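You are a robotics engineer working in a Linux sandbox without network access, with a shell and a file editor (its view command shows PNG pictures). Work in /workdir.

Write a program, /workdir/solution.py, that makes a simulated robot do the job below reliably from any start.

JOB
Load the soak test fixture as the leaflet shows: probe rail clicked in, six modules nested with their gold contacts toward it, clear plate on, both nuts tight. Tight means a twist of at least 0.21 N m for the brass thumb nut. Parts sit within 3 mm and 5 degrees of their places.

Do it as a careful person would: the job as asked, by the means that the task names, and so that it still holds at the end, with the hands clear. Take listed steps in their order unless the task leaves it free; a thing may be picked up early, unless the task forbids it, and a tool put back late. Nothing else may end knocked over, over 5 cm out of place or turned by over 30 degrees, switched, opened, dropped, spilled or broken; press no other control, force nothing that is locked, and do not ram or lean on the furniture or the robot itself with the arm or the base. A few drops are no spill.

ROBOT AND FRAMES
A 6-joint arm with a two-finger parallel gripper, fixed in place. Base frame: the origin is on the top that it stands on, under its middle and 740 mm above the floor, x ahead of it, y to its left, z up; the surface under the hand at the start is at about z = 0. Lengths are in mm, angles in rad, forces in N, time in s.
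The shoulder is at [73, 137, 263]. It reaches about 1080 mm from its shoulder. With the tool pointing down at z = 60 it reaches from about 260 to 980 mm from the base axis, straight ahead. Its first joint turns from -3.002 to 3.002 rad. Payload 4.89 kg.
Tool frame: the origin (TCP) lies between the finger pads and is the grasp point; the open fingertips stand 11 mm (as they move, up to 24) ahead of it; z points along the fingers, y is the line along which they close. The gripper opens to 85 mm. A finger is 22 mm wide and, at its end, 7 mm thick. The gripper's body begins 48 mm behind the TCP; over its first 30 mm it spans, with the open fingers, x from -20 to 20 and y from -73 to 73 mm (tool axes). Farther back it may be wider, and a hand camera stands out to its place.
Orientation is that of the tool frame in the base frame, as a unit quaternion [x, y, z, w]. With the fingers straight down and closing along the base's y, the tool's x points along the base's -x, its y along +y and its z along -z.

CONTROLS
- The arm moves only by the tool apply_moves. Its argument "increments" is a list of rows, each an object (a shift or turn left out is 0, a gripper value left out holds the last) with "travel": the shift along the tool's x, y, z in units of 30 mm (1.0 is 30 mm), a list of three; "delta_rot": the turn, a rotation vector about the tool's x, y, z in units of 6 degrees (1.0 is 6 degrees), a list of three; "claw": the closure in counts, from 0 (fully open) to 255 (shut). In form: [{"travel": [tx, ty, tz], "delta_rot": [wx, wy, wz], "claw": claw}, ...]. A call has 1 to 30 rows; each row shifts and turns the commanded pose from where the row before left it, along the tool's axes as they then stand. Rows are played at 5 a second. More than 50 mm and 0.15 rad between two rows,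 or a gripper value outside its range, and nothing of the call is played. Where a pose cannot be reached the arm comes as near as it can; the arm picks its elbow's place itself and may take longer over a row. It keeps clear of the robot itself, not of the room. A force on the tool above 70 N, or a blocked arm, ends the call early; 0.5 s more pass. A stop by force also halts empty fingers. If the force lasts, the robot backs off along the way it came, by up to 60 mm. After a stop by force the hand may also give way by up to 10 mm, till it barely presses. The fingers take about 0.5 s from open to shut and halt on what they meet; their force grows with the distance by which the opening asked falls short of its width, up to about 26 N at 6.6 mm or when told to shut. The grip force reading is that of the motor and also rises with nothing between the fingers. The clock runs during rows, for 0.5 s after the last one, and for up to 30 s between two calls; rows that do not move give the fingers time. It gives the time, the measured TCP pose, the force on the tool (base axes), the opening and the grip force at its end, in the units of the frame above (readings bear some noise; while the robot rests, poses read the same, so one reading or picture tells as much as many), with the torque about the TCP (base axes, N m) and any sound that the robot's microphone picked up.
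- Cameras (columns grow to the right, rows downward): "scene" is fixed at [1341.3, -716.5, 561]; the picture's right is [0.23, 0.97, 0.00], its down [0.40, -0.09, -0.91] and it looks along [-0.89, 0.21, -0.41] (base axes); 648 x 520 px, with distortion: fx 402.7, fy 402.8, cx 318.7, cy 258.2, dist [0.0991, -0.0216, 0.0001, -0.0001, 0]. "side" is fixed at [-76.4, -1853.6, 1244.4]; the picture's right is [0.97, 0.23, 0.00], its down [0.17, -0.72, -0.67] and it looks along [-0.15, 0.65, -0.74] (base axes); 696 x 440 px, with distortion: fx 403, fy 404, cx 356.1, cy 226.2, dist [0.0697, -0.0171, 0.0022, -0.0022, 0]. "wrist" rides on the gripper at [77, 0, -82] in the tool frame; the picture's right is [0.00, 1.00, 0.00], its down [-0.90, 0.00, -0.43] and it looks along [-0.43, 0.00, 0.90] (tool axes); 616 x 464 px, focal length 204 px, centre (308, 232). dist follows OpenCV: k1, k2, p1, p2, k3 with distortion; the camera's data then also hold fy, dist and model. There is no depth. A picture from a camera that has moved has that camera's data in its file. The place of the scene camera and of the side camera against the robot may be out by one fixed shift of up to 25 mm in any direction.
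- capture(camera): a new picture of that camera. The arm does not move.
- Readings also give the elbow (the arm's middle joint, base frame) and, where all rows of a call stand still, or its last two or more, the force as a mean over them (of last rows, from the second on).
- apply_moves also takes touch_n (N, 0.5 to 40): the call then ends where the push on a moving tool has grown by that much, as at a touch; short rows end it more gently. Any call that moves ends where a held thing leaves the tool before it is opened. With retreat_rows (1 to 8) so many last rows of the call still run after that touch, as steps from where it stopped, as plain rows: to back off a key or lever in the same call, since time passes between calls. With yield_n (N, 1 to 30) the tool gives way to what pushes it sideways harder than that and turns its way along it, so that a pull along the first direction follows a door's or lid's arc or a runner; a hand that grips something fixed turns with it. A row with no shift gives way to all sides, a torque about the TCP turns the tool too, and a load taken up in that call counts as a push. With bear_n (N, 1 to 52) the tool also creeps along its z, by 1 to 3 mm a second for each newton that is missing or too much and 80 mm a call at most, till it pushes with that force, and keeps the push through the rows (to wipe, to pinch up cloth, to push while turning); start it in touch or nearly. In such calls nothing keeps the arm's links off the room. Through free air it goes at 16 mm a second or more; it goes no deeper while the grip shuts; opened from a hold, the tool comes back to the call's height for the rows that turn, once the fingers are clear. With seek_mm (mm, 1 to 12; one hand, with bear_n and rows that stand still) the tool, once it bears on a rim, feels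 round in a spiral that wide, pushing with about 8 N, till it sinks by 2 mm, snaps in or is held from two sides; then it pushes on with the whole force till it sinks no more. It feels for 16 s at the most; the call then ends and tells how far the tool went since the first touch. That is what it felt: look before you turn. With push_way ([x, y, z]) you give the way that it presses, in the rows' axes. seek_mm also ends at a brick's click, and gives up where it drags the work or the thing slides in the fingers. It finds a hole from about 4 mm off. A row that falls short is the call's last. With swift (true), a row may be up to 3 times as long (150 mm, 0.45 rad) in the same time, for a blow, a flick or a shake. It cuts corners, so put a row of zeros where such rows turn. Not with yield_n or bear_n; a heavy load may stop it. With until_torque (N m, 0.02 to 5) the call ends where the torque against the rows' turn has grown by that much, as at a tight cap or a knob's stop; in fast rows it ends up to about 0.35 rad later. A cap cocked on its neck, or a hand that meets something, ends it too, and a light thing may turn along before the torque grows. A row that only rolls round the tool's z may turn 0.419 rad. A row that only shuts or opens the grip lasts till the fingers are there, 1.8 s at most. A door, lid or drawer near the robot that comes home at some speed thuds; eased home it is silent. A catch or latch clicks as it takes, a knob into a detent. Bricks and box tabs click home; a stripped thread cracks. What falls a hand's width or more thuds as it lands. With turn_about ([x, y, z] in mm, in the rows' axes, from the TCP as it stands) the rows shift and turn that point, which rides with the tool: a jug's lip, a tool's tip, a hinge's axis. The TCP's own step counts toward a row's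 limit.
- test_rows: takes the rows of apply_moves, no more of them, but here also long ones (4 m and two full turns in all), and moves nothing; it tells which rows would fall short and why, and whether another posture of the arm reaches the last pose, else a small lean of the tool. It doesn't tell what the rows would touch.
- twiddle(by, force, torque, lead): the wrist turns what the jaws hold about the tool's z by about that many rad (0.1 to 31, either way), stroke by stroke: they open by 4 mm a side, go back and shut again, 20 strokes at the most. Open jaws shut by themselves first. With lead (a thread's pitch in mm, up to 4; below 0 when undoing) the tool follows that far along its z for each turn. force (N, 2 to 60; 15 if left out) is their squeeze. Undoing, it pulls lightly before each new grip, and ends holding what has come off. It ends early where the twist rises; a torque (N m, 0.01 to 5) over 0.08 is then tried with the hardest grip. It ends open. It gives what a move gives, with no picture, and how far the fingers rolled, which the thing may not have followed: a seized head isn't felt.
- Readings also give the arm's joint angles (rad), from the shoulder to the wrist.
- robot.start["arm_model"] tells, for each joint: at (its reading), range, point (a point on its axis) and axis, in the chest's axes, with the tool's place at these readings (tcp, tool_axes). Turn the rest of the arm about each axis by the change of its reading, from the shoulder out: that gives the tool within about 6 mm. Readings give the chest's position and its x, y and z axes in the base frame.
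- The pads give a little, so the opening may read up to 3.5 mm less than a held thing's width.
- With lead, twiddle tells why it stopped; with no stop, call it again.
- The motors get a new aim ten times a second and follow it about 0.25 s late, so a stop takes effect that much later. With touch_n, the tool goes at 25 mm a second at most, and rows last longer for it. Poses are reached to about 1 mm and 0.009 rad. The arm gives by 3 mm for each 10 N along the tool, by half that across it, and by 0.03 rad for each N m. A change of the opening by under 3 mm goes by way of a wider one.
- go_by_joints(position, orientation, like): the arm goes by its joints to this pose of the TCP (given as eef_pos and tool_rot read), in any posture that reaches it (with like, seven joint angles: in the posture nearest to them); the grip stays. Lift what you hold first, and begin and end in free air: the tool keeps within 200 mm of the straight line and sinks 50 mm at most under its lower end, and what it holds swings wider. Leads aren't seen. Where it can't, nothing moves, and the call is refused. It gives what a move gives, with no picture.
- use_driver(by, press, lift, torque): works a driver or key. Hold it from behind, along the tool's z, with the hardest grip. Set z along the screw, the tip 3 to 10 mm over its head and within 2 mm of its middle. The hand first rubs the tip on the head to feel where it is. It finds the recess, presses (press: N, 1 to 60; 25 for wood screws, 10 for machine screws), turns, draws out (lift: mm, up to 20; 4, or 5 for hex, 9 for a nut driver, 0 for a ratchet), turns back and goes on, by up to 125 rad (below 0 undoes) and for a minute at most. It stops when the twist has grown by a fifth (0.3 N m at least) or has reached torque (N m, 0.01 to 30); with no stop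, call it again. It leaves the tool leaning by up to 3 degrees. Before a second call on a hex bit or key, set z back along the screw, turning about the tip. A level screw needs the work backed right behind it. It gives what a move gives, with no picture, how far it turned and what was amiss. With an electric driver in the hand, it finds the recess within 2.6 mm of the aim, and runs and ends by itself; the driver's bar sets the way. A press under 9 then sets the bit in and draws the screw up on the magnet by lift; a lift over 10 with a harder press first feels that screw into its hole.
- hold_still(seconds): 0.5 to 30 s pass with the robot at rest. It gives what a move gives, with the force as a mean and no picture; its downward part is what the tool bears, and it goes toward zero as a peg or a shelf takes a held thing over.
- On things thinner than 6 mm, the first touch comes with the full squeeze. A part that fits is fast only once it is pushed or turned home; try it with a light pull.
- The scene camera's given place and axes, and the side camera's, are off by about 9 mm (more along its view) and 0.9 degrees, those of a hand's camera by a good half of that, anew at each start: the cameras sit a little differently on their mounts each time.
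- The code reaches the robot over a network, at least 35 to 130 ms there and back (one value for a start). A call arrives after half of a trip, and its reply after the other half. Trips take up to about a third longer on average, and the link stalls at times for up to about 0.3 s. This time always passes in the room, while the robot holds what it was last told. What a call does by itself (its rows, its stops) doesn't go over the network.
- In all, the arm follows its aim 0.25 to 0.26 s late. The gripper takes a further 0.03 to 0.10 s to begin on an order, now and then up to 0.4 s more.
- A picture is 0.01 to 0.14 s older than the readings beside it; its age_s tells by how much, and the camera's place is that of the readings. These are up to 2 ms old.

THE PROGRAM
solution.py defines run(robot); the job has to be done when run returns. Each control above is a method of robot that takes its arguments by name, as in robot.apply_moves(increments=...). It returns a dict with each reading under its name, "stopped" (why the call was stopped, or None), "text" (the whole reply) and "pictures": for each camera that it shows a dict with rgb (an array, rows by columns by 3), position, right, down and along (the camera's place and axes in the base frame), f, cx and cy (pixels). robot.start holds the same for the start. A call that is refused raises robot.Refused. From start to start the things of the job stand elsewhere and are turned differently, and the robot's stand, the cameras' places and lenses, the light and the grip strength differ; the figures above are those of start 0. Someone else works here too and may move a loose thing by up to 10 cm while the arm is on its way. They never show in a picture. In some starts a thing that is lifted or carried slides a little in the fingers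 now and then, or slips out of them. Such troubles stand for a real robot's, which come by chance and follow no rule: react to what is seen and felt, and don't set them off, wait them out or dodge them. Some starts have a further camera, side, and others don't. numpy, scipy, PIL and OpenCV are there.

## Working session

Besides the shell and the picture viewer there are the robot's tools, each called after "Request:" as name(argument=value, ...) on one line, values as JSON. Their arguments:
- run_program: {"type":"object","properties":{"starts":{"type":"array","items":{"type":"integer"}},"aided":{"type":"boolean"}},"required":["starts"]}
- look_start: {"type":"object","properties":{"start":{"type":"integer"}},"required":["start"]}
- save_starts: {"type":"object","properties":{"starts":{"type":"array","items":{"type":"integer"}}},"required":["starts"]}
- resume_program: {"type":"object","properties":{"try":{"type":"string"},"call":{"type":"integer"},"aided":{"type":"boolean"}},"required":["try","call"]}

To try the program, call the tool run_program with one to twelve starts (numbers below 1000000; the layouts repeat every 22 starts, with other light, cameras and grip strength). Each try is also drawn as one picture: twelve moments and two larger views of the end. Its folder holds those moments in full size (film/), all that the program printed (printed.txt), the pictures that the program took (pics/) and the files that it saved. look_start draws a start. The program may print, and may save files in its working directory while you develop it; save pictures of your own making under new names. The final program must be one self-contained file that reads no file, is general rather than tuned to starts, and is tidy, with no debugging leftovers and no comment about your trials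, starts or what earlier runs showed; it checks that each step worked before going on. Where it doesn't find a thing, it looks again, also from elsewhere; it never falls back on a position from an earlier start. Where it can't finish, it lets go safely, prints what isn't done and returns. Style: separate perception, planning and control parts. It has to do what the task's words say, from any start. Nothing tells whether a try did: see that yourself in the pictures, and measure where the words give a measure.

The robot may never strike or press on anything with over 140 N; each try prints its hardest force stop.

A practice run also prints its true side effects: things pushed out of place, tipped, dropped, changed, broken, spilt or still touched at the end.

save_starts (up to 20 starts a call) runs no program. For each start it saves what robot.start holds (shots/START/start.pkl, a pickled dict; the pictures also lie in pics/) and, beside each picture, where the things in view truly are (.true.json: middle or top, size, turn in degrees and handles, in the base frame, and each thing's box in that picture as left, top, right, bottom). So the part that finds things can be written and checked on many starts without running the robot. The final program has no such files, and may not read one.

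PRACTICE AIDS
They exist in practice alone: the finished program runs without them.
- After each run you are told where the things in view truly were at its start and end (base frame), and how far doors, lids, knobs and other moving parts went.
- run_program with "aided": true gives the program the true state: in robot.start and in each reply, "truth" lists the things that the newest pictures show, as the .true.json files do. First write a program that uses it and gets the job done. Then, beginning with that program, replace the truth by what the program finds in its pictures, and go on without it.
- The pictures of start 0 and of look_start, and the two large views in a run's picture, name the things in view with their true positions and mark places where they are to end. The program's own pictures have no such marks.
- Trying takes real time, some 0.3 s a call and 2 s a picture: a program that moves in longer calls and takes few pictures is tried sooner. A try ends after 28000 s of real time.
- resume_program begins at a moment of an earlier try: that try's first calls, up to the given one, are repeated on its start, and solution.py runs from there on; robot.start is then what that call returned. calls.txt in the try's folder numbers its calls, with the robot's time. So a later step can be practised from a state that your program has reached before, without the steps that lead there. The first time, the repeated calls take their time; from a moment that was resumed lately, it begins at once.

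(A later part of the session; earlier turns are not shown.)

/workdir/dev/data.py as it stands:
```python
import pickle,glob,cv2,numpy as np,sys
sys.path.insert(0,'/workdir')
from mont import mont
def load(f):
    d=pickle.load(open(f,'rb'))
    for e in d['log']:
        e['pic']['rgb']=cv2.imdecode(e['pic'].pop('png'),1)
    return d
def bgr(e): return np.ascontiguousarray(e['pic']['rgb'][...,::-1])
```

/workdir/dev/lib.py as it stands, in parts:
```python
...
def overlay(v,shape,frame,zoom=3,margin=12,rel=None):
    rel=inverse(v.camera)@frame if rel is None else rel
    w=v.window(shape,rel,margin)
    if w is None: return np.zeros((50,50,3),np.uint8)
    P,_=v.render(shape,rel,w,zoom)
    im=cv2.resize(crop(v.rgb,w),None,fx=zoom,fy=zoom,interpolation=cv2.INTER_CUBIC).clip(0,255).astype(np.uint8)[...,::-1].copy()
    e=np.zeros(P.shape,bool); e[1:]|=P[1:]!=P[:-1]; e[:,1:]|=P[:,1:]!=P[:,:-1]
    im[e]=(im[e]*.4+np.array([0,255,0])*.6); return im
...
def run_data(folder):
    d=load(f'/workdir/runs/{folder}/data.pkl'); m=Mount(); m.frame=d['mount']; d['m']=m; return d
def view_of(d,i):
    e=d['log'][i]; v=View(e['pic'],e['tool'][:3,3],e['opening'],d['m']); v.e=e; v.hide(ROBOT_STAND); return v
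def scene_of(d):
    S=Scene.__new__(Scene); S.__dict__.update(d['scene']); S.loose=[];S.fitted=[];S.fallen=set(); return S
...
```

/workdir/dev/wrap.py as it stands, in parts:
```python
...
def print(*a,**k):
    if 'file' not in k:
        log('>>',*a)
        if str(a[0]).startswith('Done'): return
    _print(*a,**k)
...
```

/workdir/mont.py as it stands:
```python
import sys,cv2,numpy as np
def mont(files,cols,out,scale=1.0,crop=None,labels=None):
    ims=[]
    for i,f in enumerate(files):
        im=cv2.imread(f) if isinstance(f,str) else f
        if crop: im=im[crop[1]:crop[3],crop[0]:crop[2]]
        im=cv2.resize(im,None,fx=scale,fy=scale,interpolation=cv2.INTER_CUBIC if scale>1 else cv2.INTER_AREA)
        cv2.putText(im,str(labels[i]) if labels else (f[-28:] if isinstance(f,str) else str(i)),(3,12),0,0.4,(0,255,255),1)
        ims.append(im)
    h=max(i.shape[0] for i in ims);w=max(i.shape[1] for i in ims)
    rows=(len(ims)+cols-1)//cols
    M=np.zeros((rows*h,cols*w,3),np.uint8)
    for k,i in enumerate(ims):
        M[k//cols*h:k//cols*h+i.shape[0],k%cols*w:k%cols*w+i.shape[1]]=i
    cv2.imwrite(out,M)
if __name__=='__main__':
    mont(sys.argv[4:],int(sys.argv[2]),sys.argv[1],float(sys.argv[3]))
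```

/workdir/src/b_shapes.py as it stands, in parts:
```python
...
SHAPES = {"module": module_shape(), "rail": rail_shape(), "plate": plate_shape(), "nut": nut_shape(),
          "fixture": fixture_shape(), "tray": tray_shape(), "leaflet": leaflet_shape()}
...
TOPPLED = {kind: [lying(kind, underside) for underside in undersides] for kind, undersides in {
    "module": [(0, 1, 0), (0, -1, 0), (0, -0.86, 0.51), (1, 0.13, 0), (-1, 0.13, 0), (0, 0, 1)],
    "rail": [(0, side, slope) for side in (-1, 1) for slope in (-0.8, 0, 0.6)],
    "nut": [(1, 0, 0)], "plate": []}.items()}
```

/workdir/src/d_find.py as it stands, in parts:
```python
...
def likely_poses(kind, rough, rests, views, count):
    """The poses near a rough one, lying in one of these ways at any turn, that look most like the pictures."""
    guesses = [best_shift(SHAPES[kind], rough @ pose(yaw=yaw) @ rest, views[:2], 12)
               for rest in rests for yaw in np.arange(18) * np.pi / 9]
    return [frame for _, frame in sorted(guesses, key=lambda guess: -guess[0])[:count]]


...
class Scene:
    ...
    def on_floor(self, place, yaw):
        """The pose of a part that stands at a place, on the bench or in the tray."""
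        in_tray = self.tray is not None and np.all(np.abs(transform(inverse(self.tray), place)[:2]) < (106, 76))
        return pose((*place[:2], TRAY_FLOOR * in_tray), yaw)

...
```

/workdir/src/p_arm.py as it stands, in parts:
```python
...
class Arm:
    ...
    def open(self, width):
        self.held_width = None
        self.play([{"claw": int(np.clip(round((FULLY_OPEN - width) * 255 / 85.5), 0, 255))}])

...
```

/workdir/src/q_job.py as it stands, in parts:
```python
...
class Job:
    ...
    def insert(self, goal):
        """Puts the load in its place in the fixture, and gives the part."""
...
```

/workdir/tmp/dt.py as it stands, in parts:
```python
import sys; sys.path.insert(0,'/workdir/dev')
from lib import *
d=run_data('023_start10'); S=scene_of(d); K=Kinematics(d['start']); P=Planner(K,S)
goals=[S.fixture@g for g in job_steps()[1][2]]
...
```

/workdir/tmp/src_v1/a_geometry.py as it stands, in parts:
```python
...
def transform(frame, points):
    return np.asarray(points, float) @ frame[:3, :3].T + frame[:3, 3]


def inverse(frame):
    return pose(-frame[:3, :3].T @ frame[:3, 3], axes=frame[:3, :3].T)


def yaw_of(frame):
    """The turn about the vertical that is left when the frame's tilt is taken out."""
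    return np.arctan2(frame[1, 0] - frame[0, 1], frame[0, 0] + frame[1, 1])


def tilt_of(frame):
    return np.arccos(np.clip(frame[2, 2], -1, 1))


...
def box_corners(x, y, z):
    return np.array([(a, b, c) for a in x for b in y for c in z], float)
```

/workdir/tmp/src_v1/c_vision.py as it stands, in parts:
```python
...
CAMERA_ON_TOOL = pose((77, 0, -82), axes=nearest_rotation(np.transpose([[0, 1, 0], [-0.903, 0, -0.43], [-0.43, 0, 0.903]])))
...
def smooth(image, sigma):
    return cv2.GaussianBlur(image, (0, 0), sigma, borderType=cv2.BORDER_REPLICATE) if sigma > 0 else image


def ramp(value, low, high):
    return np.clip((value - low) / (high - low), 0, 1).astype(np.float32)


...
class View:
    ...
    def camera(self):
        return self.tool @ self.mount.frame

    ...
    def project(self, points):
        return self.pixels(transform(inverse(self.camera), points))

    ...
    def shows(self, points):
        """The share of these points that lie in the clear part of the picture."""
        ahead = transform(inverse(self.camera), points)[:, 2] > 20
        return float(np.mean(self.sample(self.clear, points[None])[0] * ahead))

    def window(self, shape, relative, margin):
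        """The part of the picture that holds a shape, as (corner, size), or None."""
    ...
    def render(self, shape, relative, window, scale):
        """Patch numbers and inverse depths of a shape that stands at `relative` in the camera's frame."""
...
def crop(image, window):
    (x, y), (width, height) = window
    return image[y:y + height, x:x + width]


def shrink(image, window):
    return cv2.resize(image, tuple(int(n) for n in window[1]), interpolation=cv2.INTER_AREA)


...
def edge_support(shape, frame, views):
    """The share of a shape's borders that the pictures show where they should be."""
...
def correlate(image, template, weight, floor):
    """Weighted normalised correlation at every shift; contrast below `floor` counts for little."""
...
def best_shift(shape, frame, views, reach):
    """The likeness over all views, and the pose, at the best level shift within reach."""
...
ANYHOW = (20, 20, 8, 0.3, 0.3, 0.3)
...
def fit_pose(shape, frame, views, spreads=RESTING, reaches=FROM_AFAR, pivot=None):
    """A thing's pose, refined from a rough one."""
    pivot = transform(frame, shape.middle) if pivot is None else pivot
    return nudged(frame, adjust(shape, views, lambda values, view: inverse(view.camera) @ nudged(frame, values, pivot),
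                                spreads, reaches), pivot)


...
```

Request:
run_program(starts=[1,11,15,4], aided=true)

```text
start 1: the program ran to its end; ended at 925 s after 472 calls; force stops 0; side effects: none; picture: runs/024_start1/film.png
truly, at the start (base frame, mm): silver sensor module middle [844.0, -385.0, 18.0], turned -128.0 degrees; silver sensor module middle [660.0, -118.0, 14.0], turned 54.0 degrees; silver sensor module middle [791.0, -116.0, 14.0], turned -135.0 degrees; silver sensor module middle [580.0, -107.0, 14.0], turned -128.0 degrees; silver sensor module middle [941.0, -386.0, 14.0], turned -140.0 degrees; silver sensor module middle [537.0, -444.0, 14.0], turned 33.0 degrees; clear hold-down plate middle [135.0, -271.0, 19.0], turned 179.0 degrees; white probe rail middle [307.0, -394.0, 13.0], turned -14.0 degrees; brass thumb nut middle [456.0, -170.0, 7.0], turned 27.0 degrees; brass thumb nut middle [520.0, -377.0, 7.0], turned 117.0 degrees; leaflet middle [505.0, -583.0, 133.0], turned 180.0 degrees
truly, at the end (base frame, mm): silver sensor module middle [540.0, -318.0, 30.0], turned 180.0 degrees; silver sensor module middle [480.0, -317.0, 30.0], turned -180.0 degrees; silver sensor module middle [420.0, -318.0, 30.0], turned 180.0 degrees; silver sensor module middle [707.0, -7.0, 18.0], turned 63.0 degrees; silver sensor module middle [420.0, -233.0, 30.0], turned 0.0 degrees; silver sensor module middle [537.0, -404.0, 21.0], turned 33.0 degrees; clear hold-down plate middle [135.0, -271.0, 19.0], turned 179.0 degrees; white probe rail middle [480.0, -275.0, 27.0], turned 0.0 degrees; brass thumb nut middle [456.0, -170.0, 7.0], turned 27.0 degrees; brass thumb nut middle [520.0, -377.0, 7.0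], turned 117.0 degrees; leaflet middle [505.0, -583.0, 133.0], turned 180.0 degrees; pink antistatic tray middle [803.0, -339.0, 5.0], turned -175.0 degrees
Trying again: practice drop.
Trying again: practice drop.
Trying again: there is no way to take the module.
Trying again: practice drop.
Trying again: practice drop.
Trying again: the fingers met something near the module.
Trying again: practice drop.
Trying again: there is no way to take the module.
Trying again: the fingers missed the module.
Trying again: there is no way to take the module.
Trying again: there is no way to take the module.
Trying again: there is no way to take the module.
Trying again: there is no way to take the module.
Trying again: there is no way to take the module.
Trying again: there is no way to take the module.
Trying again: there is no way to take the module.
Trying again: there is no way to take the module.
Trying again: there is no way to take the module.
Trying again: there is no way to take the module.
Stopped: the module could not be put in. Not done: module 5, module 6, clear plate, thumb nut 1, thumb nut 2.

start 11: the program ran to its end; ended at 1083 s after 548 calls; force stops 0; side effects: none; picture: runs/024_start11/film.png
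truly, at the start (base frame, mm): silver sensor module middle [742.0, -506.0, 14.0], turned -80.0 degrees; silver sensor module middle [901.0, -157.0, 14.0], turned 71.0 degrees; silver sensor module middle [794.0, -358.0, 18.0], turned -118.0 degrees; silver sensor module middle [537.0, -56.0, 14.0], turned 18.0 degrees; silver sensor module middle [801.0, -159.0, 14.0], turned -48.0 degrees; silver sensor module middle [534.0, -412.0, 14.0], turned -53.0 degrees; clear hold-down plate middle [149.0, -258.0, 19.0], turned -176.0 degrees; white probe rail middle [222.0, -381.0, 13.0], turned 12.0 degrees; brass thumb nut middle [413.0, -415.0, 7.0], turned -72.0 degrees; brass thumb nut middle [493.0, -150.0, 7.0], turned 104.0 degrees; leaflet middle [481.0, -573.0, 133.0], turned -177.0 degrees
truly, at the end (base frame, mm): silver sensor module middle [420.0, -233.0, 30.0], turned 0.0 degrees; silver sensor module middle [480.0, -232.0, 30.0], turned 0.0 degrees; silver sensor module middle [480.0, -318.0, 30.0], turned -179.0 degrees; silver sensor module middle [540.0, -317.0, 30.0], turned 180.0 degrees; silver sensor module middle [771.0, 6.0, 14.0], turned 29.0 degrees; silver sensor module middle [420.0, -318.0, 30.0], turned -180.0 degrees; clear hold-down plate middle [149.0, -258.0, 19.0], turned -176.0 degrees; white probe rail middle [480.0, -275.0, 27.0], turned 0.0 degrees; brass thumb nut middle [413.0, -415.0, 7.0], turned -72.0 degrees; brass thumb nut middle [493.0, -150.0, 7.0], turned 104.0 degrees; leaflet middle [481.0, -573.0, 133.0], turned -177.0 degrees; pink antistatic tray middle [765.0, -330.0, 5.0], turned -180.0 degrees
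Trying again: practice drop.
Trying again: practice drop.
Trying again: practice drop.
Trying again: practice drop.
Trying again: there is no way to take the module.
Trying again: practice drop.
Trying again: practice drop.
Trying again: the module has been moved.
Trying again: there is no way to take the module.
Trying again: there is no way to take the module.
Trying again: there is no way to take the module.
Trying again: there is no way to take the module.
Trying again: there is no way to take the module.
Trying again: there is no way to take the module.
Trying again: there is no way to take the module.
Trying again: there is no way to take the module.
Trying again: there is no way to take the module.
Trying again: there is no way to take the module.
Trying again: there is no way to take the module.
Stopped: the module could not be put in. Not done: module 6, clear plate, thumb nut 1, thumb nut 2.

start 15: the program ran to its end; ended at 216 s after 141 calls; force stops 0; side effects: none; picture: runs/024_start15/film.png
truly, at the start (base frame, mm): silver sensor module middle [926.0, 413.0, 14.0], turned 119.0 degrees; silver sensor module middle [703.0, 189.0, 14.0], turned -20.0 degrees; silver sensor module middle [651.0, 66.0, 14.0], turned 26.0 degrees; silver sensor module middle [754.0, 293.0, 18.0], turned -167.0 degrees; silver sensor module middle [705.0, 100.0, 14.0], turned -164.0 degrees; silver sensor module middle [455.0, 265.0, 14.0], turned 33.0 degrees; clear hold-down plate middle [282.0, -39.0, 19.0], turned -121.0 degrees; white probe rail middle [462.0, -126.0, 13.0], turned 52.0 degrees; brass thumb nut middle [592.0, 336.0, 7.0], turned 69.0 degrees; brass thumb nut middle [638.0, 373.0, 7.0], turned 73.0 degrees
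truly, at the end (base frame, mm): silver sensor module middle [926.0, 413.0, 14.0], turned 119.0 degrees; silver sensor module middle [703.0, 189.0, 14.0], turned -20.0 degrees; silver sensor module middle [735.0, 83.0, 14.0], turned -22.0 degrees; silver sensor module middle [754.0, 293.0, 18.0], turned -167.0 degrees; silver sensor module middle [703.0, 100.0, 14.0], turned -165.0 degrees; silver sensor module middle [455.0, 265.0, 14.0], turned 33.0 degrees; clear hold-down plate middle [282.0, -39.0, 19.0], turned -121.0 degrees; white probe rail middle [534.0, 145.0, 27.0], turned 45.0 degrees; brass thumb nut middle [592.0, 336.0, 7.0], turned 69.0 degrees; brass thumb nut middle [638.0, 373.0, 7.0], turned 73.0 degrees; leaflet middle [737.0, -84.0, 133.0], turned -135.0 degrees; pink antistatic tray middle [774.0, 308.0, 5.0], turned -135.0 degrees
Trying again: practice drop.
Trying again: practice drop.
Stopped: the hand could not be freed. Not done: module 1, module 2, module 3, module 4, module 5, module 6, clear plate, thumb nut 1, thumb nut 2.

start 4: the program ran to its end; ended at 935 s after 457 calls; force stops 0; side effects: none; picture: runs/024_start4/film.png
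truly, at the start (base frame, mm): silver sensor module middle [778.0, -217.0, 14.0], turned 38.0 degrees; silver sensor module middle [677.0, -394.0, 18.0], turned 111.0 degrees; silver sensor module middle [543.0, -122.0, 14.0], turned 137.0 degrees; silver sensor module middle [847.0, -190.0, 14.0], turned -109.0 degrees; silver sensor module middle [823.0, -393.0, 18.0], turned 50.0 degrees; silver sensor module middle [619.0, -159.0, 14.0], turned 179.0 degrees; clear hold-down plate middle [154.0, -495.0, 19.0], turned -79.0 degrees; white probe rail middle [455.0, -408.0, 13.0], turned -20.0 degrees; brass thumb nut middle [432.0, -163.0, 7.0], turned -27.0 degrees; brass thumb nut middle [778.0, -123.0, 7.0], turned -71.0 degrees
truly, at the end (base frame, mm): silver sensor module middle [480.0, -317.0, 30.0], turned -180.0 degrees; silver sensor module middle [661.0, -213.0, 20.0], turned 43.0 degrees; silver sensor module middle [295.0, -76.0, 14.0], turned -14.0 degrees; silver sensor module middle [540.0, -318.0, 30.0], turned -180.0 degrees; silver sensor module middle [989.0, -226.0, 16.0], turned 166.0 degrees; silver sensor module middle [420.0, -318.0, 30.0], turned 180.0 degrees; clear hold-down plate middle [154.0, -495.0, 19.0], turned -79.0 degrees; white probe rail middle [480.0, -275.0, 27.0], turned 0.0 degrees; brass thumb nut middle [432.0, -163.0, 7.0], turned -27.0 degrees; brass thumb nut middle [778.0, -123.0, 7.0], turned -71.0 degrees; leaflet middle [480.0, -579.0, 133.0], turned 180.0 degrees; pink antistatic tray middle [751.0, -356.0, 5.0], turned 172.0 degrees
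Trying again: practice drop.
Trying again: practice drop.
Trying again: practice drop.
Trying again: the module has been moved.
Trying again: practice drop.
Trying again: there is no way to take the module.
Trying again: the fingers missed the module.
Trying again: there is no way to take the module.
Trying again: the module has been moved.
Trying again: there is no way to take the module.
Trying again: the module has been moved.
Trying again: there is no way to take the module.
Trying again: there is no way to take the module.
Trying again: there is no way to take the module.
Trying again: there is no way to take the module.
Trying again: there is no way to take the module.
Trying again: there is no way to take the module.
Trying again: there is no way to take the module.
Stopped: the module could not be put in. Not done: module 4, module 5, module 6, clear plate, thumb nut 1, thumb nut 2.
```

```bash
cd /workdir; for s in 1 15; do echo == $s; grep -v -E "hover shows|push|seat True|confirm True|Done|cannot follow" runs/024_start$s/log.txt | cut -c1-250 | uniq -f3 | head -42; done
```

```text
== 1
[74|16] fixture [ 479.9 -274.8    0.    -0.     0. ] mount [ 1.3 -0.5 -4.3  0.  -1.   0.2] bench [-598. -406.  602.  386.] leaflet [ 502.8 -486.     0.     0.4    0. ] tray [ 802.6 -341.6    0.     5.     0. ]
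[74|16] found p[ 134. -271.] r[ 306. -395.] n[ 456. -170.] n[ 520. -378.] m[ 537. -445.] m[ 844. -385.] m[ 942. -386.] m[ 796. -115.]
[88|18] CHOOSE rail [ 306.6 -393.8    0.   165.7    0. ] final lean [0. 0.] open 44.0  TRUTH d[-0.4  0.2  0. ] dyaw -0.3 tilt 0
[100|19]   grip 24.0 28.3 F [ 0.1 -0.2  0.5] 
[106|19] DROP at [ 322.4 -410.7  115.5] [-35.6 -13.3   0. ]
[107|19] >> Trying again: practice drop.
[120|22]   fallen [ 305.3 -441.6    0.   169.3    0. ] TRUTH d[-0.7 -0.6  0.1] dyaw 0.3 tilt 0
[137|24] CHOOSE rail [ 305.8 -441.3    0.   169.3    0. ] final lean [0. 0.] open 44.0  TRUTH d[-0.2 -0.3  0.1] dyaw 0.3 tilt 0
[148|25]   grip 24.1 28.3 F [0.  0.  0.5] 
[158|26]   held change [ 0.4  0.  -0.8] [-0. -0. -0.] o 24.1  TRUTH d[0.5 0.4 1.2] dyaw -0.1 tilt 0
[165|26]    ! the force on the tool changed by as much as was  snap  [510.7, -274.9, 50.4] 24.1  
[182|30] CHOOSE module [ 536.8 -443.8    0.    33.6    0. ] final lean [0. 0.] open 44.0  TRUTH d[-0.2  0.1  0. ] dyaw 0.6 tilt 0
[194|31]   grip 25.4 27.7 F [-0.1  0.3  1.1] 
[200|31] DROP at [ 524.8 -412.7  122.8] [13.6 29.6 -0. ]
[201|31] >> Trying again: practice drop.
[219|34]   fallen [ 544.2 -411.8   23.2 -152.5  120.4] TRUTH d[ 0.7  2.3 -5. ] dyaw 174.5 tilt 24
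[235|36] >> Trying again: there is no way to take the module.
[252|38] CHOOSE module [ 790.9 -116.4    0.  -135.1    0. ] final lean [0. 0.] open 44.0  TRUTH d[-0.1 -0.3  0. ] dyaw -0.1 tilt 0
[273|39]   grip 24.5 27.8 F [-0.   0.   0.7] 
[282|40]   held change [ 0.4 -0.  -0.8] [ 0.  -0.4  0. ] o 24.5  TRUTH d[-0.4  0.5  1. ] dyaw 0.2 tilt 0
[317|44] CHOOSE module [ 579.5 -106.7    0.  -128.8    0. ] final lean [0. 0.] open 44.0  TRUTH d[-0.6  0.4  0. ] dyaw -0.8 tilt 0
[339|45]   grip 25.2 28.0 F [-0.2  0.1  0.4] 
[346|45] DROP at [ 573.  -129.3  116. ] [  3.9 -62.3  -0. ]
[347|45] >> Trying again: practice drop.
[366|48]   fallen [ 659.7 -118.3    0.    53.9    0. ] TRUTH d[-0.2 -0.4  0. ] dyaw -0.1 tilt 0 [700.1 -36.4   0.  101.8   0. ] TRUTH d[ 0.2 -0.3  0. ] dyaw -0.2 tilt 0
[380|50] CHOOSE module [ 659.5 -118.     0.    53.1    0. ] final lean [0. 0.] open 44.0  TRUTH d[-0.4 -0.   0. ] dyaw -0.9 tilt 0
[400|51]   grip 24.7 27.9 F [-0.2  0.  -0. ] 
[411|52]   held change [-0.5 -0.  -0.3] [-0.  -0.8 -0. ] o 24.7  TRUTH d[ 0.1 -0.5  1. ] dyaw 0.0 tilt 0
[434|56] CHOOSE module [699.5 -36.2   0.  102.7   0. ] final lean [0. 0.] open 44.0  TRUTH d[-0.4 -0.2  0. ] dyaw 0.7 tilt 0
[451|57]   grip 25.2 27.3 F [-0.1 -0.2  0.1] 
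[458|57] DROP at [683.1 -46.9 112.4] [ -9.9 -51.4   0. ]
[459|57] >> Trying again: practice drop.
[472|60]   fallen [708.4   1.3  24.2 129.2 119.7] TRUTH d[ 0.7 -0.1 -0.9] dyaw 0.2 tilt 118
[488|62] CHOOSE module [708.2   1.2  24.5 127.8 120. ] RELOCATE [732.    9.    0.  172.8   0. ] lean [15.4 71.5] open 56.6  TRUTH d[ 0.6 -0.3 -0.5] dyaw -1.2 tilt 118
[505|63] >> Trying again: the fingers met something near the module.
[531|67] CHOOSE module [ 844.3 -384.7    4.  -127.9    0. ] final lean [0. 0.] open 44.0  TRUTH d[0.2 0.3 0. ] dyaw 0.1 tilt 0
[551|68]   grip 24.9 28.0 F [0.1 0.1 0.2] 
[559|69]   held change [ 0.1 -0.  -0.8] [-0.  -0.3 -0. ] o 24.9  TRUTH d[-0.   0.7  0.8] dyaw 0.2 tilt 0
[589|73] CHOOSE module [ 941.7 -385.9    0.  -140.7    0. ] final lean [ -0. -15.] open 44.0  TRUTH d[ 0.6  0.2 -0. ] dyaw -0.7 tilt 0
[608|74]   grip 25.2 27.9 F [ 0.2 -0.2  1. ] 
[614|74] DROP at [ 976.7 -395.4  124.3] [ -1.3 -36.4  -0. ]
[615|74] >> Trying again: practice drop.
== 15
[71|16] fixture [533.9 144.9   0.   45.    0. ] mount [ 4.1 -2.6  5.9  0.   0.2 -0.3] bench [-598. -400.  602.  386.] leaflet [671.8 -17.7   0.   45.1   0. ] tray [774.5 307.4   0.   45.    0. ]
[71|16] found p[282. -39.] r[ 462. -126.] n[639. 374.] n[593. 337.] m[755. 294.] m[926. 413.] m[653.  66.] m[455. 265.] m[703. 190.] m[705.  99.]
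[98|18] CHOOSE rail [ 462.3 -125.2    0.    52.1    0. ] final lean [0. 0.] open 44.0  TRUTH d[0.3 0.8 0.1] dyaw 0.1 tilt 0
[108|19]   grip 24.1 26.5 F [-0.2  0.2  0.5] 
[114|19] DROP at [488.5 -64.8 121.6] [29.9 -8.1 -0. ]
[115|19] >> Trying again: practice drop.
[127|22]   fallen [464.5 -80.6   0.   47.1   0. ] TRUTH d[-0.5  0.4  0.1] dyaw 0.1 tilt 0
[142|24] CHOOSE rail [464.6 -80.6   0.   47.1   0. ] final lean [0. 0.] open 44.0  TRUTH d[-0.4  0.4  0.1] dyaw 0.1 tilt 0
[154|25]   grip 24.0 26.5 F [-0.3  0.3  0.6] 
[164|26]   held change [-0.1  0.  -0.6] [0.  0.2 0. ] o 24.0  TRUTH d[0.1 0.1 0.9] dyaw 0.1 tilt 1
[176|26]    ! it sank and bears again, or is held from two sid snap  [555.1, 166.0, 50.2] 24.0 [-0.1, 0.5, -12.0] 
[177|26]   seek went [ -0.4   0.4 -12.1] F [-0.3 -0.6  0.4]
[192|30] CHOOSE module [651.1  66.2   0.   26.7   0. ] final lean [0. 0.] open 44.0  TRUTH d[0.1 0.1 0. ] dyaw 0.7 tilt 0
[203|31]   grip 25.3 26.6 F [-0.2 -0.   0.2] 
[210|31] DROP at [635.4  80.1 115.8] [  4.5 -62.1  -0. ]
[211|31] >> Trying again: practice drop.
[212|31]    !   OOR [632.9, 85.2, 118.5] 85.0  
[213|31]    !   OOR [633.0, 85.1, 118.5] 85.0  
[214|31] >> Stopped: the hand could not be freed. Not done: module 1, module 2, module 3, module 4, module 5, module 6, clear plate, thumb nut 1, thumb nut 2.
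[214|31]    !   OOR [633.0, 85.1, 118.5] 85.0  
[216|31] cpu 27.598275894
```

```bash
cd /workdir; grep -v -E "hover shows|push|seat True|confirm True|Done|cannot follow|held change|practice|final lean .0. 0.|grip 2" runs/024_start1/log.txt | cut -c1-250 | uniq -f1 | sed -n '17,30p'; for s in 11 4; do echo == $s; grep -v -E "hover shows|push|seat True|confirm True|Done|cannot follow|held change|practice|final lean .0. 0.|grip 2|fixture|found" runs/024_start$s/log.txt | cut -c1-250 | uniq -f1 | head -32; done; tail -8 runs/024_start15/calls.txt | cut -c1-300
```

```text
[640|77]   fallen [ 985.1 -406.3    0.  -141.1    0. ] TRUTH d[ 0.  -0.3  0. ] dyaw -0.1 tilt 0
[669|79] CHOOSE module [ 985.1 -406.7    0.  -141.3    0. ] final lean [ -0. -30.] open 44.0  TRUTH d[ 0.1 -0.7  0. ] dyaw -0.3 tilt 0
[724|85] >> Trying again: there is no way to take the module.
[740|87] CHOOSE module [708.3   1.   24.9 128.6 119.4] RELOCATE [732.    9.    0.  173.6   0. ] lean [15.7 70.8] open 56.6  TRUTH d[ 0.7 -0.3 -0. ] dyaw -0.4 tilt 118
[764|88]   grip 0.3 22.3 F [ 0.  -0.1  0.1] BAD
[765|88] >> Trying again: the fingers missed the module.
[788|92] >> Trying again: there is no way to take the module.
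[915|110] >> Stopped: the module could not be put in. Not done: module 5, module 6, clear plate, thumb nut 1, thumb nut 2.
[925|111] cpu 268.384338753
== 11
[111|19] DROP at [ 167.5 -397.5  115.8] [-35.6 -12.6   0. ]
[132|22]   fallen [ 171.7 -365.5    0.     5.8    0. ] TRUTH d[-0.3  0.5  0.1] dyaw -0.2 tilt 0
[188|26]    ! it sank and bears again, or is held from two sid snap  [449.8, -275.1, 50.4] 24.1 [0.0, 0.1, -1.0] 
[189|26]   seek went [ 0.  -0.2 -4.4] F [0.2 0.1 0. ]
[228|31] DROP at [ 531.1 -386.4  122.1] [13.7 29.6 -0. ]
[230|31]    !  thud  [530.9, -386.6, 122.2] 85.3  
[243|34]   fallen [ 742.4 -505.5    0.   -81.     0. ] TRUTH d[0.3 0.5 0. ] dyaw -1.0 tilt 0 [ 386.7 -375.     0.  -171.7    0. ] TRUTH d[-0.4  0.1  0. ] dyaw -0.7 tilt 0
[354|43] DROP at [ 768.1 -167.5  115.6] [  4.1 -62.2  -0. ]
[370|46]   fallen [ 900.4 -156.7    0.    71.8    0. ] TRUTH d[-0.5  0.3  0. ] dyaw 0.8 tilt 0 [ 793.5 -359.     5.2 -118.8    8.7] TRUTH d[0.3 1.  1. ] dyaw -0.8 tilt 0 [ 696.8  -46.9   16.7 -138.7   90.9] TRUTH d[-0.1  0.   1.5] dyaw -77.7 tilt 90
[464|54] CHOOSE module [ 697.   -46.    16.1 -142.3   90.9] RELOCATE [691.1 -24.6   0.  -97.3   0. ] lean [ 9.9 45.5] open 59.5  TRUTH d[0.3 0.8 0.9] dyaw -81.3 tilt 90
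[486|55]   grip 39.7 39.0 F [-0.1  0.   0. ] 
[495|55] DROP at [714.1 -43.9 107.9] [ -9.5 -51.5  -0. ]
[510|58]   fallen [ 900.4 -156.7    0.    71.8    0. ] TRUTH d[-0.5  0.3  0. ] dyaw 0.8 tilt 0 [536.2 -56.1   0.   19.2   0. ] TRUTH d[-0.8 -0.2  0. ] dyaw 1.2 tilt 0 [782.4   3.7  29.5 -58.1 121.9] TRUTH d[ 1.  -8.1  8. ] dyaw -87.1 tilt 180
[531|60] >> Trying again: there is no way to take the module.
[635|69] DROP at [ 776.8 -526.7  118.6] [45.  -1.8 -0. ]
[658|72]   fallen [ 765.4 -449.6    0.    -4.6    0. ] TRUTH d[-0.6  0.3  0. ] dyaw 0.4 tilt 0
[751|81] DROP at [ 934.6 -142.5  127.6] [-34.1   0.6   0. ]
[752|81]    !  thud  [934.4, -142.7, 128.0] 85.0  
[767|84]   fallen [769.1   9.   24.5  19.4 138.7] TRUTH d[ 1.9 -5.3 -0.1] dyaw -9.6 tilt 180 [ 853.3 -162.6   13.4  124.5   77.7] TRUTH d[-0.4 -0.1  0.4] dyaw 2.5 tilt 76
[782|86] CHOOSE module [ 853.5 -162.5   12.3  122.9   77.1] RELOCATE [ 811.2 -184.3    0.    77.9    0. ] lean [ -1.1 -17.1] open 59.5  TRUTH d[-0.3 -0.1 -0.6] dyaw 0.9 tilt 76
[805|87]   grip 39.7 38.8 F [-0.1  0.3  0.3] 
[894|96] CHOOSE module [778.5   9.8  28.3 -28.1 117.8] RELOCATE [770.9  15.7   0.   16.9   0. ] lean [16.1 69.7] open 50.16  TRUTH d[ 0.3 -6.3  7.7] dyaw -57.1 tilt 180
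[917|97] >> Trying again: the module has been moved.
[944|101] >> Trying again: there is no way to take the module.
[1073|121] >> Stopped: the module could not be put in. Not done: module 6, clear plate, thumb nut 1, thumb nut 2.
[1082|122] cpu 310.360178244
== 4
[100|19] DROP at [ 483.1 -430.7  116.4] [-35.4 -13.4   0. ]
[114|22]   fallen [ 463.6 -438.4    0.   169.7    0. ] TRUTH d[ 0.6 -0.4  0.1] dyaw -0.3 tilt 0
[153|26]    ! the force on the tool changed by as much as was  snap  [510.9, -274.7, 50.4] 24.2  
[191|31] DROP at [ 529.2 -148.7  122.2] [13.3 30.1  0. ]
[205|34]   fallen [ 676.9 -394.2    4.   111.5    0. ] TRUTH d[-0.  -0.2  0. ] dyaw 0.5 tilt 0 [ 778.8 -216.4    0.    36.     0. ] TRUTH d[0.9 0.5 0. ] dyaw -2.0 tilt 0 [ 620.1 -159.6    0.   173.3    0. ] TRUTH d[ 1.1 -0.5 -0. ] dyaw -5.7 tilt 0
[310|43] DROP at [ 647.3 -382.9  114.7] [  4.1 -61.9   0. ]
[325|46]   fallen [ 823.5 -393.3    4.    49.1    0. ] TRUTH d[ 0.6 -0.4  0. ] dyaw -0.9 tilt 0 [ 848.  -189.6    0.  -109.     0. ] TRUTH d[0.9 0.4 0. ] dyaw 0.0 tilt 0 [ 778.8 -216.4    0.    36.     0. ] TRUTH d[0.9 0.5 0. ] dyaw -2.0 tilt 0 [ 743
[346|48] CHOOSE module [ 757.8 -320.9   33.7   52.6  177.8] RELOCATE [ 694.1 -198.9   19.8    7.6   90. ] lean [-1.4 46.8] open 44.0  TRUTH d[ 0.  -0.4  1.7] dyaw 68.6 tilt 180
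[392|52] CHOOSE module [ 703.7 -195.3   16.7  127.    95.2] RELOCATE [ 692.1 -185.     0.    82.     0. ] lean [-2.9 50.1] open 59.5  TRUTH d[ 2.9 -1.5 -4.6] dyaw 119.0 tilt 90
[416|53] >> Trying again: the module has been moved.
[524|64] DROP at [ 803.9 -383.6  112.6] [ -9.7 -51.2   0. ]
[543|67]   fallen [ 847.5 -190.1    0.  -109.6    0. ] TRUTH d[ 0.4 -0.   0. ] dyaw -0.6 tilt 0 [ 689.5 -176.4   25.5    6.2  116.3] TRUTH d[-0.5 -5.8 -0.8] dyaw -1.8 tilt 90 [ 977.  -222.6   12.5  170.6   77.1] TRUTH d[ 1.3  0.5 -0.3] dyaw 4.6 tilt 
[564|69] >> Trying again: there is no way to take the module.
[640|77] CHOOSE module [ 691.2 -175.9   30.7   10.6  119.8] RELOCATE [ 692.2 -185.     0.    55.6    0. ] lean [-14.8  71.7] open 56.6  TRUTH d[ 1.  -4.8  3.6] dyaw 2.6 tilt 90
[666|78]   grip 0.0 17.5 F [ 0.1 -0.1  0.2] BAD
[667|78] >> Trying again: the fingers missed the module.
[704|82] >> Trying again: there is no way to take the module.
[717|84] CHOOSE module [ 715.5 -180.2   17.9  146.2   93.6] RELOCATE [ 692.3 -185.2    0.  -168.8    0. ] lean [  6.1 -48.4] open 59.5  TRUTH d[ 3.3 -0.4 -3. ] dyaw 106.2 tilt 90
[735|85] >> Trying again: the module has been moved.
[770|89] >> Trying again: there is no way to take the module.
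[782|91] CHOOSE module [ 716.1 -179.1   15.5  149.1   95.1] RELOCATE [ 692.3 -185.2    0.  -165.9    0. ] lean [  4.3 -35.1] open 59.5  TRUTH d[ 3.7  0.3 -5.7] dyaw 109.1 tilt 90
[800|92] >> Trying again: the module has been moved.
[828|96] >> Trying again: there is no way to take the module.
[923|108] >> Stopped: the module could not be put in. Not done: module 4, module 5, module 6, clear plate, thumb nut 1, thumb nut 2.
[935|109] cpu 299.74104599
134 209.8 s apply_moves
135 211.0 s apply_moves
136 212.0 s apply_moves
137 212.8 s apply_moves
138 213.6 s apply_moves
139 214.4 s apply_moves
140 215.2 s apply_moves
141 216.0 s apply_moves
```

```bash
cd /workdir; cat > dev/tf.py <<'E'
from lib import *
import pickle
def fallen_cases(folders):
    cases=[]
    for f in folders:
        d=run_data(f); st={}
        for i,e in enumerate(d['log']):
            for t in e['truth']:
                if 'module' in t['name'] and t.get('tilt',0)>10 and e['opening']>80:
                    dist=np.linalg.norm((e['tool']@CAMERA_ON_TOOL)[:3,3]-t['centre'])
                    if dist<250: st.setdefault((tuple(t['centre']),t['tilt'],t['yaw']),[]).append(i)
        for k,ids in st.items():
            V=[view_of(d,i) for i in ids[:7]]
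            V=[v for v in V if v.shows(np.array(k[0])+box_corners(*[(-20,20)]*3))>.99]
            if len(V)>=2: cases.append((f,k,V,scene_of(d)))
    return cases
if __name__=='__main__':
    ims=[]
    for f,k,V,S in fallen_cases(sys.argv[1:]):
        print(len(ims),f,k,len(V))
        V=sorted(V,key=lambda v:np.linalg.norm(v.camera[:3,3]-k[0]))
        for v in (V[0],V[1],V[-1]):
            c=v.project(np.array(k[0])); r=34*v.focal/transform(inverse(v.camera),k[0])[2]
            ims.append(cv2.resize(cv2.getRectSubPix(v.rgb,(int(2*r),)*2,tuple(map(float,c))),(220,220),interpolation=cv2.INTER_CUBIC).clip(0,255).astype(np.uint8)[...,::-1].copy())
    mont(ims,6,'tmp/a.png')
E
python dev/tf.py 024_start1 024_start11 024_start4
```

```text
0 024_start1 ((537.0, -404.0, 21.0), 24, 33.0) 6
3 024_start1 ((717.0, 9.0, 18.0), 118, 129.0) 7
6 024_start1 ((707.0, -7.0, 18.0), 118, 63.0) 7
9 024_start11 ((709.0, -40.0, 15.0), 90, -61.0) 2
12 024_start11 ((771.0, 6.0, 14.0), 180, 29.0) 6
15 024_start11 ((861.0, -174.0, 16.0), 76, 122.0) 5
18 024_start4 ((758.0, -321.0, 18.0), 180, -16.0) 4
21 024_start4 ((692.0, -183.0, 20.0), 90, 8.0) 6
24 024_start4 ((989.0, -226.0, 16.0), 76, 166.0) 5
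27 024_start4 ((700.0, -173.0, 20.0), 90, 40.0) 7
30 024_start4 ((661.0, -213.0, 20.0), 90, 43.0) 7
```

View /workdir/tmp/a.png

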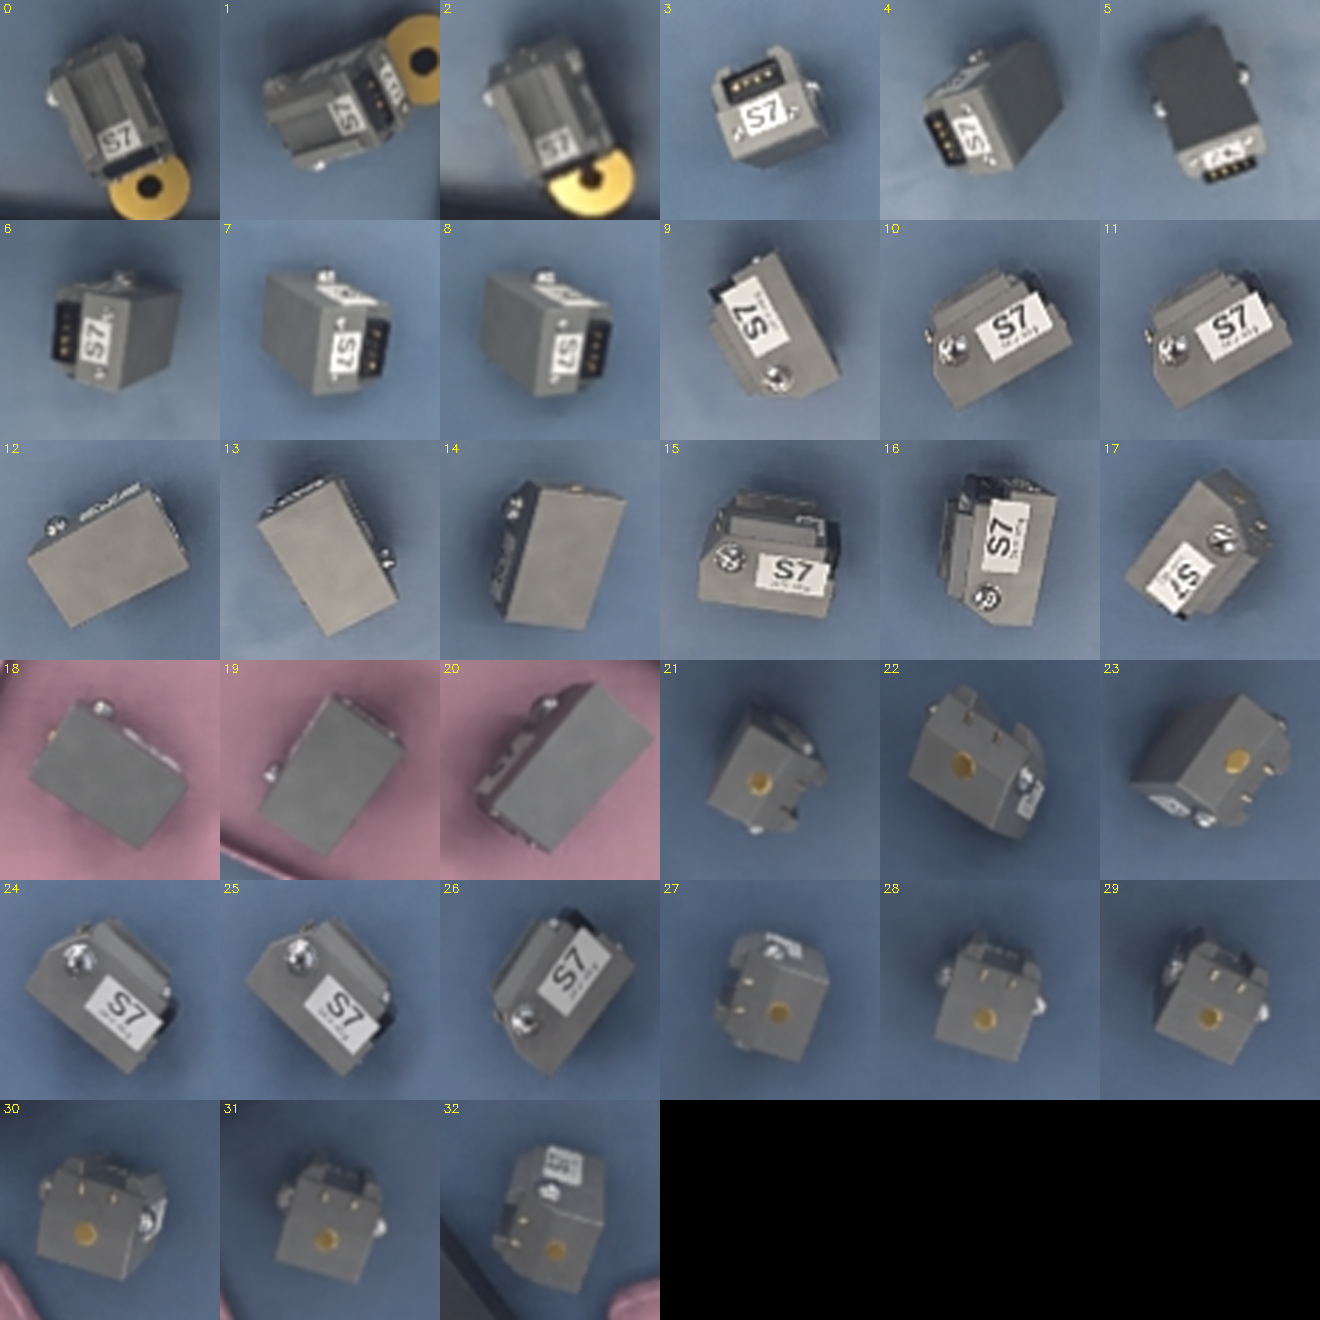

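```bash
cd /workdir; cat > tmp/bf.py <<'E'
import sys; sys.path.insert(0,'/workdir/dev')
from tf import *
import pickle
from multiprocessing import Pool
sh=SHAPES['module']
def terms(shape,frame,view):
    rel=inverse(view.camera)@frame; w=view.window(shape,rel,6)
    if w is None: return [0,0,1]
    P,_=view.render(shape,rel,w,2)
    cover,tones=(smooth(shrink(im,w),0.7) for im in ((P>0).astype(np.float32),shape.tones[P]))
    g=crop(view.grey,w); s=crop(view.maps['solid'],w)
    iou=np.minimum(cover,s).sum()/np.maximum(cover,s).sum()
    inner=ramp(cover,.8,1); pat=correlate(g,tones,inner,4)[0,0]
    ids=np.unique(P); A=np.stack([smooth(shrink((P==k).astype(np.float32),w),.7) for k in ids],-1)
    m=inner>.5; x=np.linalg.lstsq(A[m],g[m],rcond=1e-3)[0]; res=np.abs(A[m]@x-g[m]).mean()/g[m].mean()
    return [iou,pat,res]
C=fallen_cases(['024_start1','024_start11','024_start4','023_start10'])
def job(a):
    n,ids=a; f,k,V,S=C[n]; V=[V[i] for i in ids]; rough=S.on_floor(np.array(k[0])+[3,-3,0],0); out=[]
    for r,rest in enumerate([np.eye(4)]+TOPPLED['module']):
        for st in likely_poses('module',rough,[rest],V,3):
            fr=fit_pose(sh,st,V,ANYHOW,(4,3,2,1.5,1.5)); mid=transform(fr,sh.middle)
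            out.append([r,np.linalg.norm(mid-k[0]),np.degrees(tilt_of(fr))-k[1],edge_support(sh,fr,V),*np.mean([terms(sh,fr,v) for v in V],0),best_shift(sh,fr,V,1)[0],*(-fr[2,:3]),np.degrees(yaw_of(fr))])
    return (n,ids,k,np.array(out))
J=[(n,ids) for n,c in enumerate(C) for ids in ([0,1],[0,1,2],[3,4]) if max(ids)<len(c[2])]
with Pool(4) as p: R=p.map(job,J)
pickle.dump(R,open('tmp/bf.pkl','wb'))
E
nproc; time python tmp/bf.py; python - <<'E'
import pickle,numpy as np
np.set_printoptions(suppress=True,linewidth=200,precision=2)
R=pickle.load(open('/workdir/tmp/bf.pkl','rb'))
for n,ids,k,o in R:
    if ids!=[0,1]: continue
    good=(o[:,1]<2.6)&(abs(o[:,2])<7); sc=o[:,3]+2*o[:,4]+.5*o[:,5]
    g=o[good][np.argmax(sc[good])] if good.any() else None; b=o[~good][np.argmax(sc[~good])]
    print(n,k[1],'good',None if g is None else g[:8],'bad',b[:8])
E
```

```text
2
0 24 good None bad [ 0.    2.02 -9.83  0.51  0.74  0.79  0.11  0.76]
1 118 good [3.   1.03 1.97 0.72 0.73 0.36 0.11 0.59] bad [   0.      3.35 -117.7     0.33    0.7     0.55    0.23    0.64]
2 118 good [3.   0.69 1.67 0.69 0.89 0.59 0.11 0.75] bad [  2.     6.   -34.61   0.36   0.78   0.38   0.14   0.57]
3 90 good [5.   1.27 0.93 0.62 0.8  0.41 0.15 0.66] bad [ 5.    5.41 -2.55  0.3   0.71  0.3   0.2   0.57]
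4 180 good [ 6.    2.25 -4.    0.22  0.71 -0.12  0.09  0.32] bad [  4.     4.91 -90.77   0.3    0.74   0.27   0.05   0.53]
5 76 good [5.   1.25 6.52 0.62 0.88 0.41 0.15 0.68] bad [5.   1.71 8.89 0.62 0.88 0.39 0.14 0.68]
6 180 good [ 6.    0.91 -1.75  0.53  0.74 -0.13  0.03  0.42] bad [  4.     1.13 -83.78   0.32   0.68   0.22   0.04   0.52]
7 90 good [ 1.    0.48  1.02  0.46  0.88 -0.09  0.05  0.43] bad [4.   7.09 0.63 0.24 0.78 0.34 0.14 0.56]
8 76 good None bad [5.   5.88 8.85 0.62 0.83 0.45 0.12 0.68]
9 90 good [1.   0.31 2.65 0.57 0.88 0.04 0.06 0.51] bad [ 1.    2.29 -9.23  0.4   0.81  0.24  0.08  0.55]
10 90 good [1.   0.55 0.46 0.55 0.87 0.37 0.07 0.65] bad [ 1.    4.91 -1.98  0.33  0.81  0.52  0.08  0.66]
11 90 good [5.   1.11 0.7  0.61 0.94 0.42 0.15 0.68] bad [5.   2.77 2.64 0.37 0.84 0.4  0.16 0.63]
real	2m50.553s
user	5m8.343s
sys	0m9.497s
```

```bash
cd /workdir; cat > tmp/bf2.py <<'E'
import sys; sys.path.insert(0,'/workdir/dev')
from tf import *
R=pickle.load(open('/workdir/tmp/bf.pkl','rb'))
for w in ([1,0,0,0,0],[1,1,0,0,0],[1,2,0,0,0],[1,1,0,-1,0],[1,0,0,0,.5],[1,0,0,0,1]):
    print(w,' '.join(f"{n}:{o[np.argmax(o[:,3:8]@w),1]:.0f}/{abs(o[np.argmax(o[:,3:8]@w),2]):.0f}" for n,ids,k,o in R))
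C=fallen_cases(['024_start1','024_start11','024_start4']); sh=SHAPES['module']; ims=[]
for n,r in ((4,6),(8,5),(0,0),(7,1)):
    f,k,V,S=C[n]; V=V[:3]; rough=S.on_floor(np.array(k[0]),0)
    fits=[fit_pose(sh,st,V,ANYHOW,(4,3,2,1.5,1.5)) for st in likely_poses('module',rough,[([np.eye(4)]+TOPPLED['module'])[r]],V,8)]
    fr=max(fits,key=lambda f:edge_support(sh,f,V)); print(n,[round(edge_support(sh,f,V),2) for f in fits],transform(fr,sh.middle)-k[0],-fr[2,:3])
    ims+=[cv2.resize(overlay(v,sh,fr,5,8),(260,260)) for v in V]
mont(ims,6,'tmp/a.png')
E
python tmp/bf2.py
```

```text
[1, 0, 0, 0, 0] 0:2/10 0:9/141 0:8/135 1:1/2 1:1/2 1:1/2 2:1/2 2:0/2 2:2/2 3:1/1 4:6/91 4:5/93 4:0/2 5:1/7 5:1/2 5:0/0 6:1/2 6:1/2 7:0/1 7:0/0 7:3/1 8:7/8 8:7/8 8:6/8 9:0/3 9:0/2 9:1/1 10:1/0 10:0/1 10:5/35 11:1/1 11:1/1
[1, 1, 0, 0, 0] 0:2/10 0:9/141 0:8/135 1:1/2 1:1/2 1:1/2 2:1/2 2:0/2 2:2/2 3:1/1 4:5/91 4:2/85 4:0/2 5:1/7 5:1/2 5:0/0 6:1/2 6:1/2 7:0/1 7:0/0 7:1/1 8:7/8 8:7/8 8:6/8 9:0/3 9:0/2 9:1/1 10:1/0 10:0/1 10:5/35 11:1/1 11:1/1
[1, 2, 0, 0, 0] 0:2/10 0:9/141 0:8/135 1:1/2 1:1/2 1:1/2 2:1/2 2:0/2 2:2/2 3:1/1 4:4/96 4:2/85 4:0/2 5:1/7 5:1/2 5:0/0 6:1/2 6:1/2 7:0/1 7:0/0 7:1/1 8:6/9 8:7/8 8:3/18 9:0/3 9:0/2 9:1/1 10:1/0 10:0/1 10:5/35 11:1/1 11:1/1
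[1, 1, 0, -1, 0] 0:2/10 0:9/141 0:8/135 1:1/2 1:1/2 1:1/2 2:1/2 2:0/2 2:2/2 3:1/1 4:5/91 4:5/90 4:0/2 5:1/7 5:1/2 5:0/0 6:1/2 6:1/2 7:0/1 7:0/0 7:1/1 8:7/8 8:7/8 8:6/8 9:0/3 9:0/2 9:1/1 10:1/0 10:0/1 10:5/35 11:1/1 11:1/1
[1, 0, 0, 0, 0.5] 0:2/10 0:5/97 0:8/135 1:1/2 1:1/2 1:1/2 2:1/2 2:0/2 2:2/2 3:1/1 4:5/91 4:5/90 4:0/2 5:1/7 5:1/2 5:0/0 6:1/2 6:1/2 7:0/1 7:0/0 7:3/1 8:7/8 8:7/8 8:6/8 9:0/3 9:0/2 9:1/1 10:1/0 10:0/1 10:5/35 11:1/1 11:1/1
[1, 0, 0, 0, 1] 0:2/10 0:5/97 0:4/98 1:1/2 1:1/2 1:1/2 2:1/2 2:0/2 2:2/2 3:1/1 4:5/91 4:5/90 4:0/2 5:1/7 5:1/2 5:0/0 6:1/2 6:1/2 7:0/1 7:0/0 7:3/1 8:7/8 8:7/8 8:6/8 9:0/3 9:0/2 9:5/27 10:1/0 10:0/1 10:5/35 11:1/1 11:1/1
4 [np.float32(0.2), np.float32(0.23), np.float32(0.26), np.float32(0.43), np.float32(0.23), np.float32(0.18), np.float32(0.22), np.float32(0.14)] [1.8  2.68 3.42] [-0.16  0.18  0.97]
8 [np.float32(0.57), np.float32(0.62), np.float32(0.36), np.float32(0.39), np.float32(0.26), np.float32(0.22), np.float32(0.2), np.float32(0.29)] [-1.18 -1.27 -6.89] [-0.99 -0.08 -0.11]
0 [np.float32(0.38), np.float32(0.29), np.float32(0.29), np.float32(0.24), np.float32(0.23), np.float32(0.27), np.float32(0.28), np.float32(0.2)] [-0.2  -0.39 -3.87] [-0.04 -0.11 -0.99]
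7 [np.float32(0.28), np.float32(0.42), np.float32(0.23), np.float32(0.42), np.float32(0.2), np.float32(0.21), np.float32(0.26), np.float32(0.26)] [ 0.27 -0.33  0.01] [-0.02  1.    0.  ]
```

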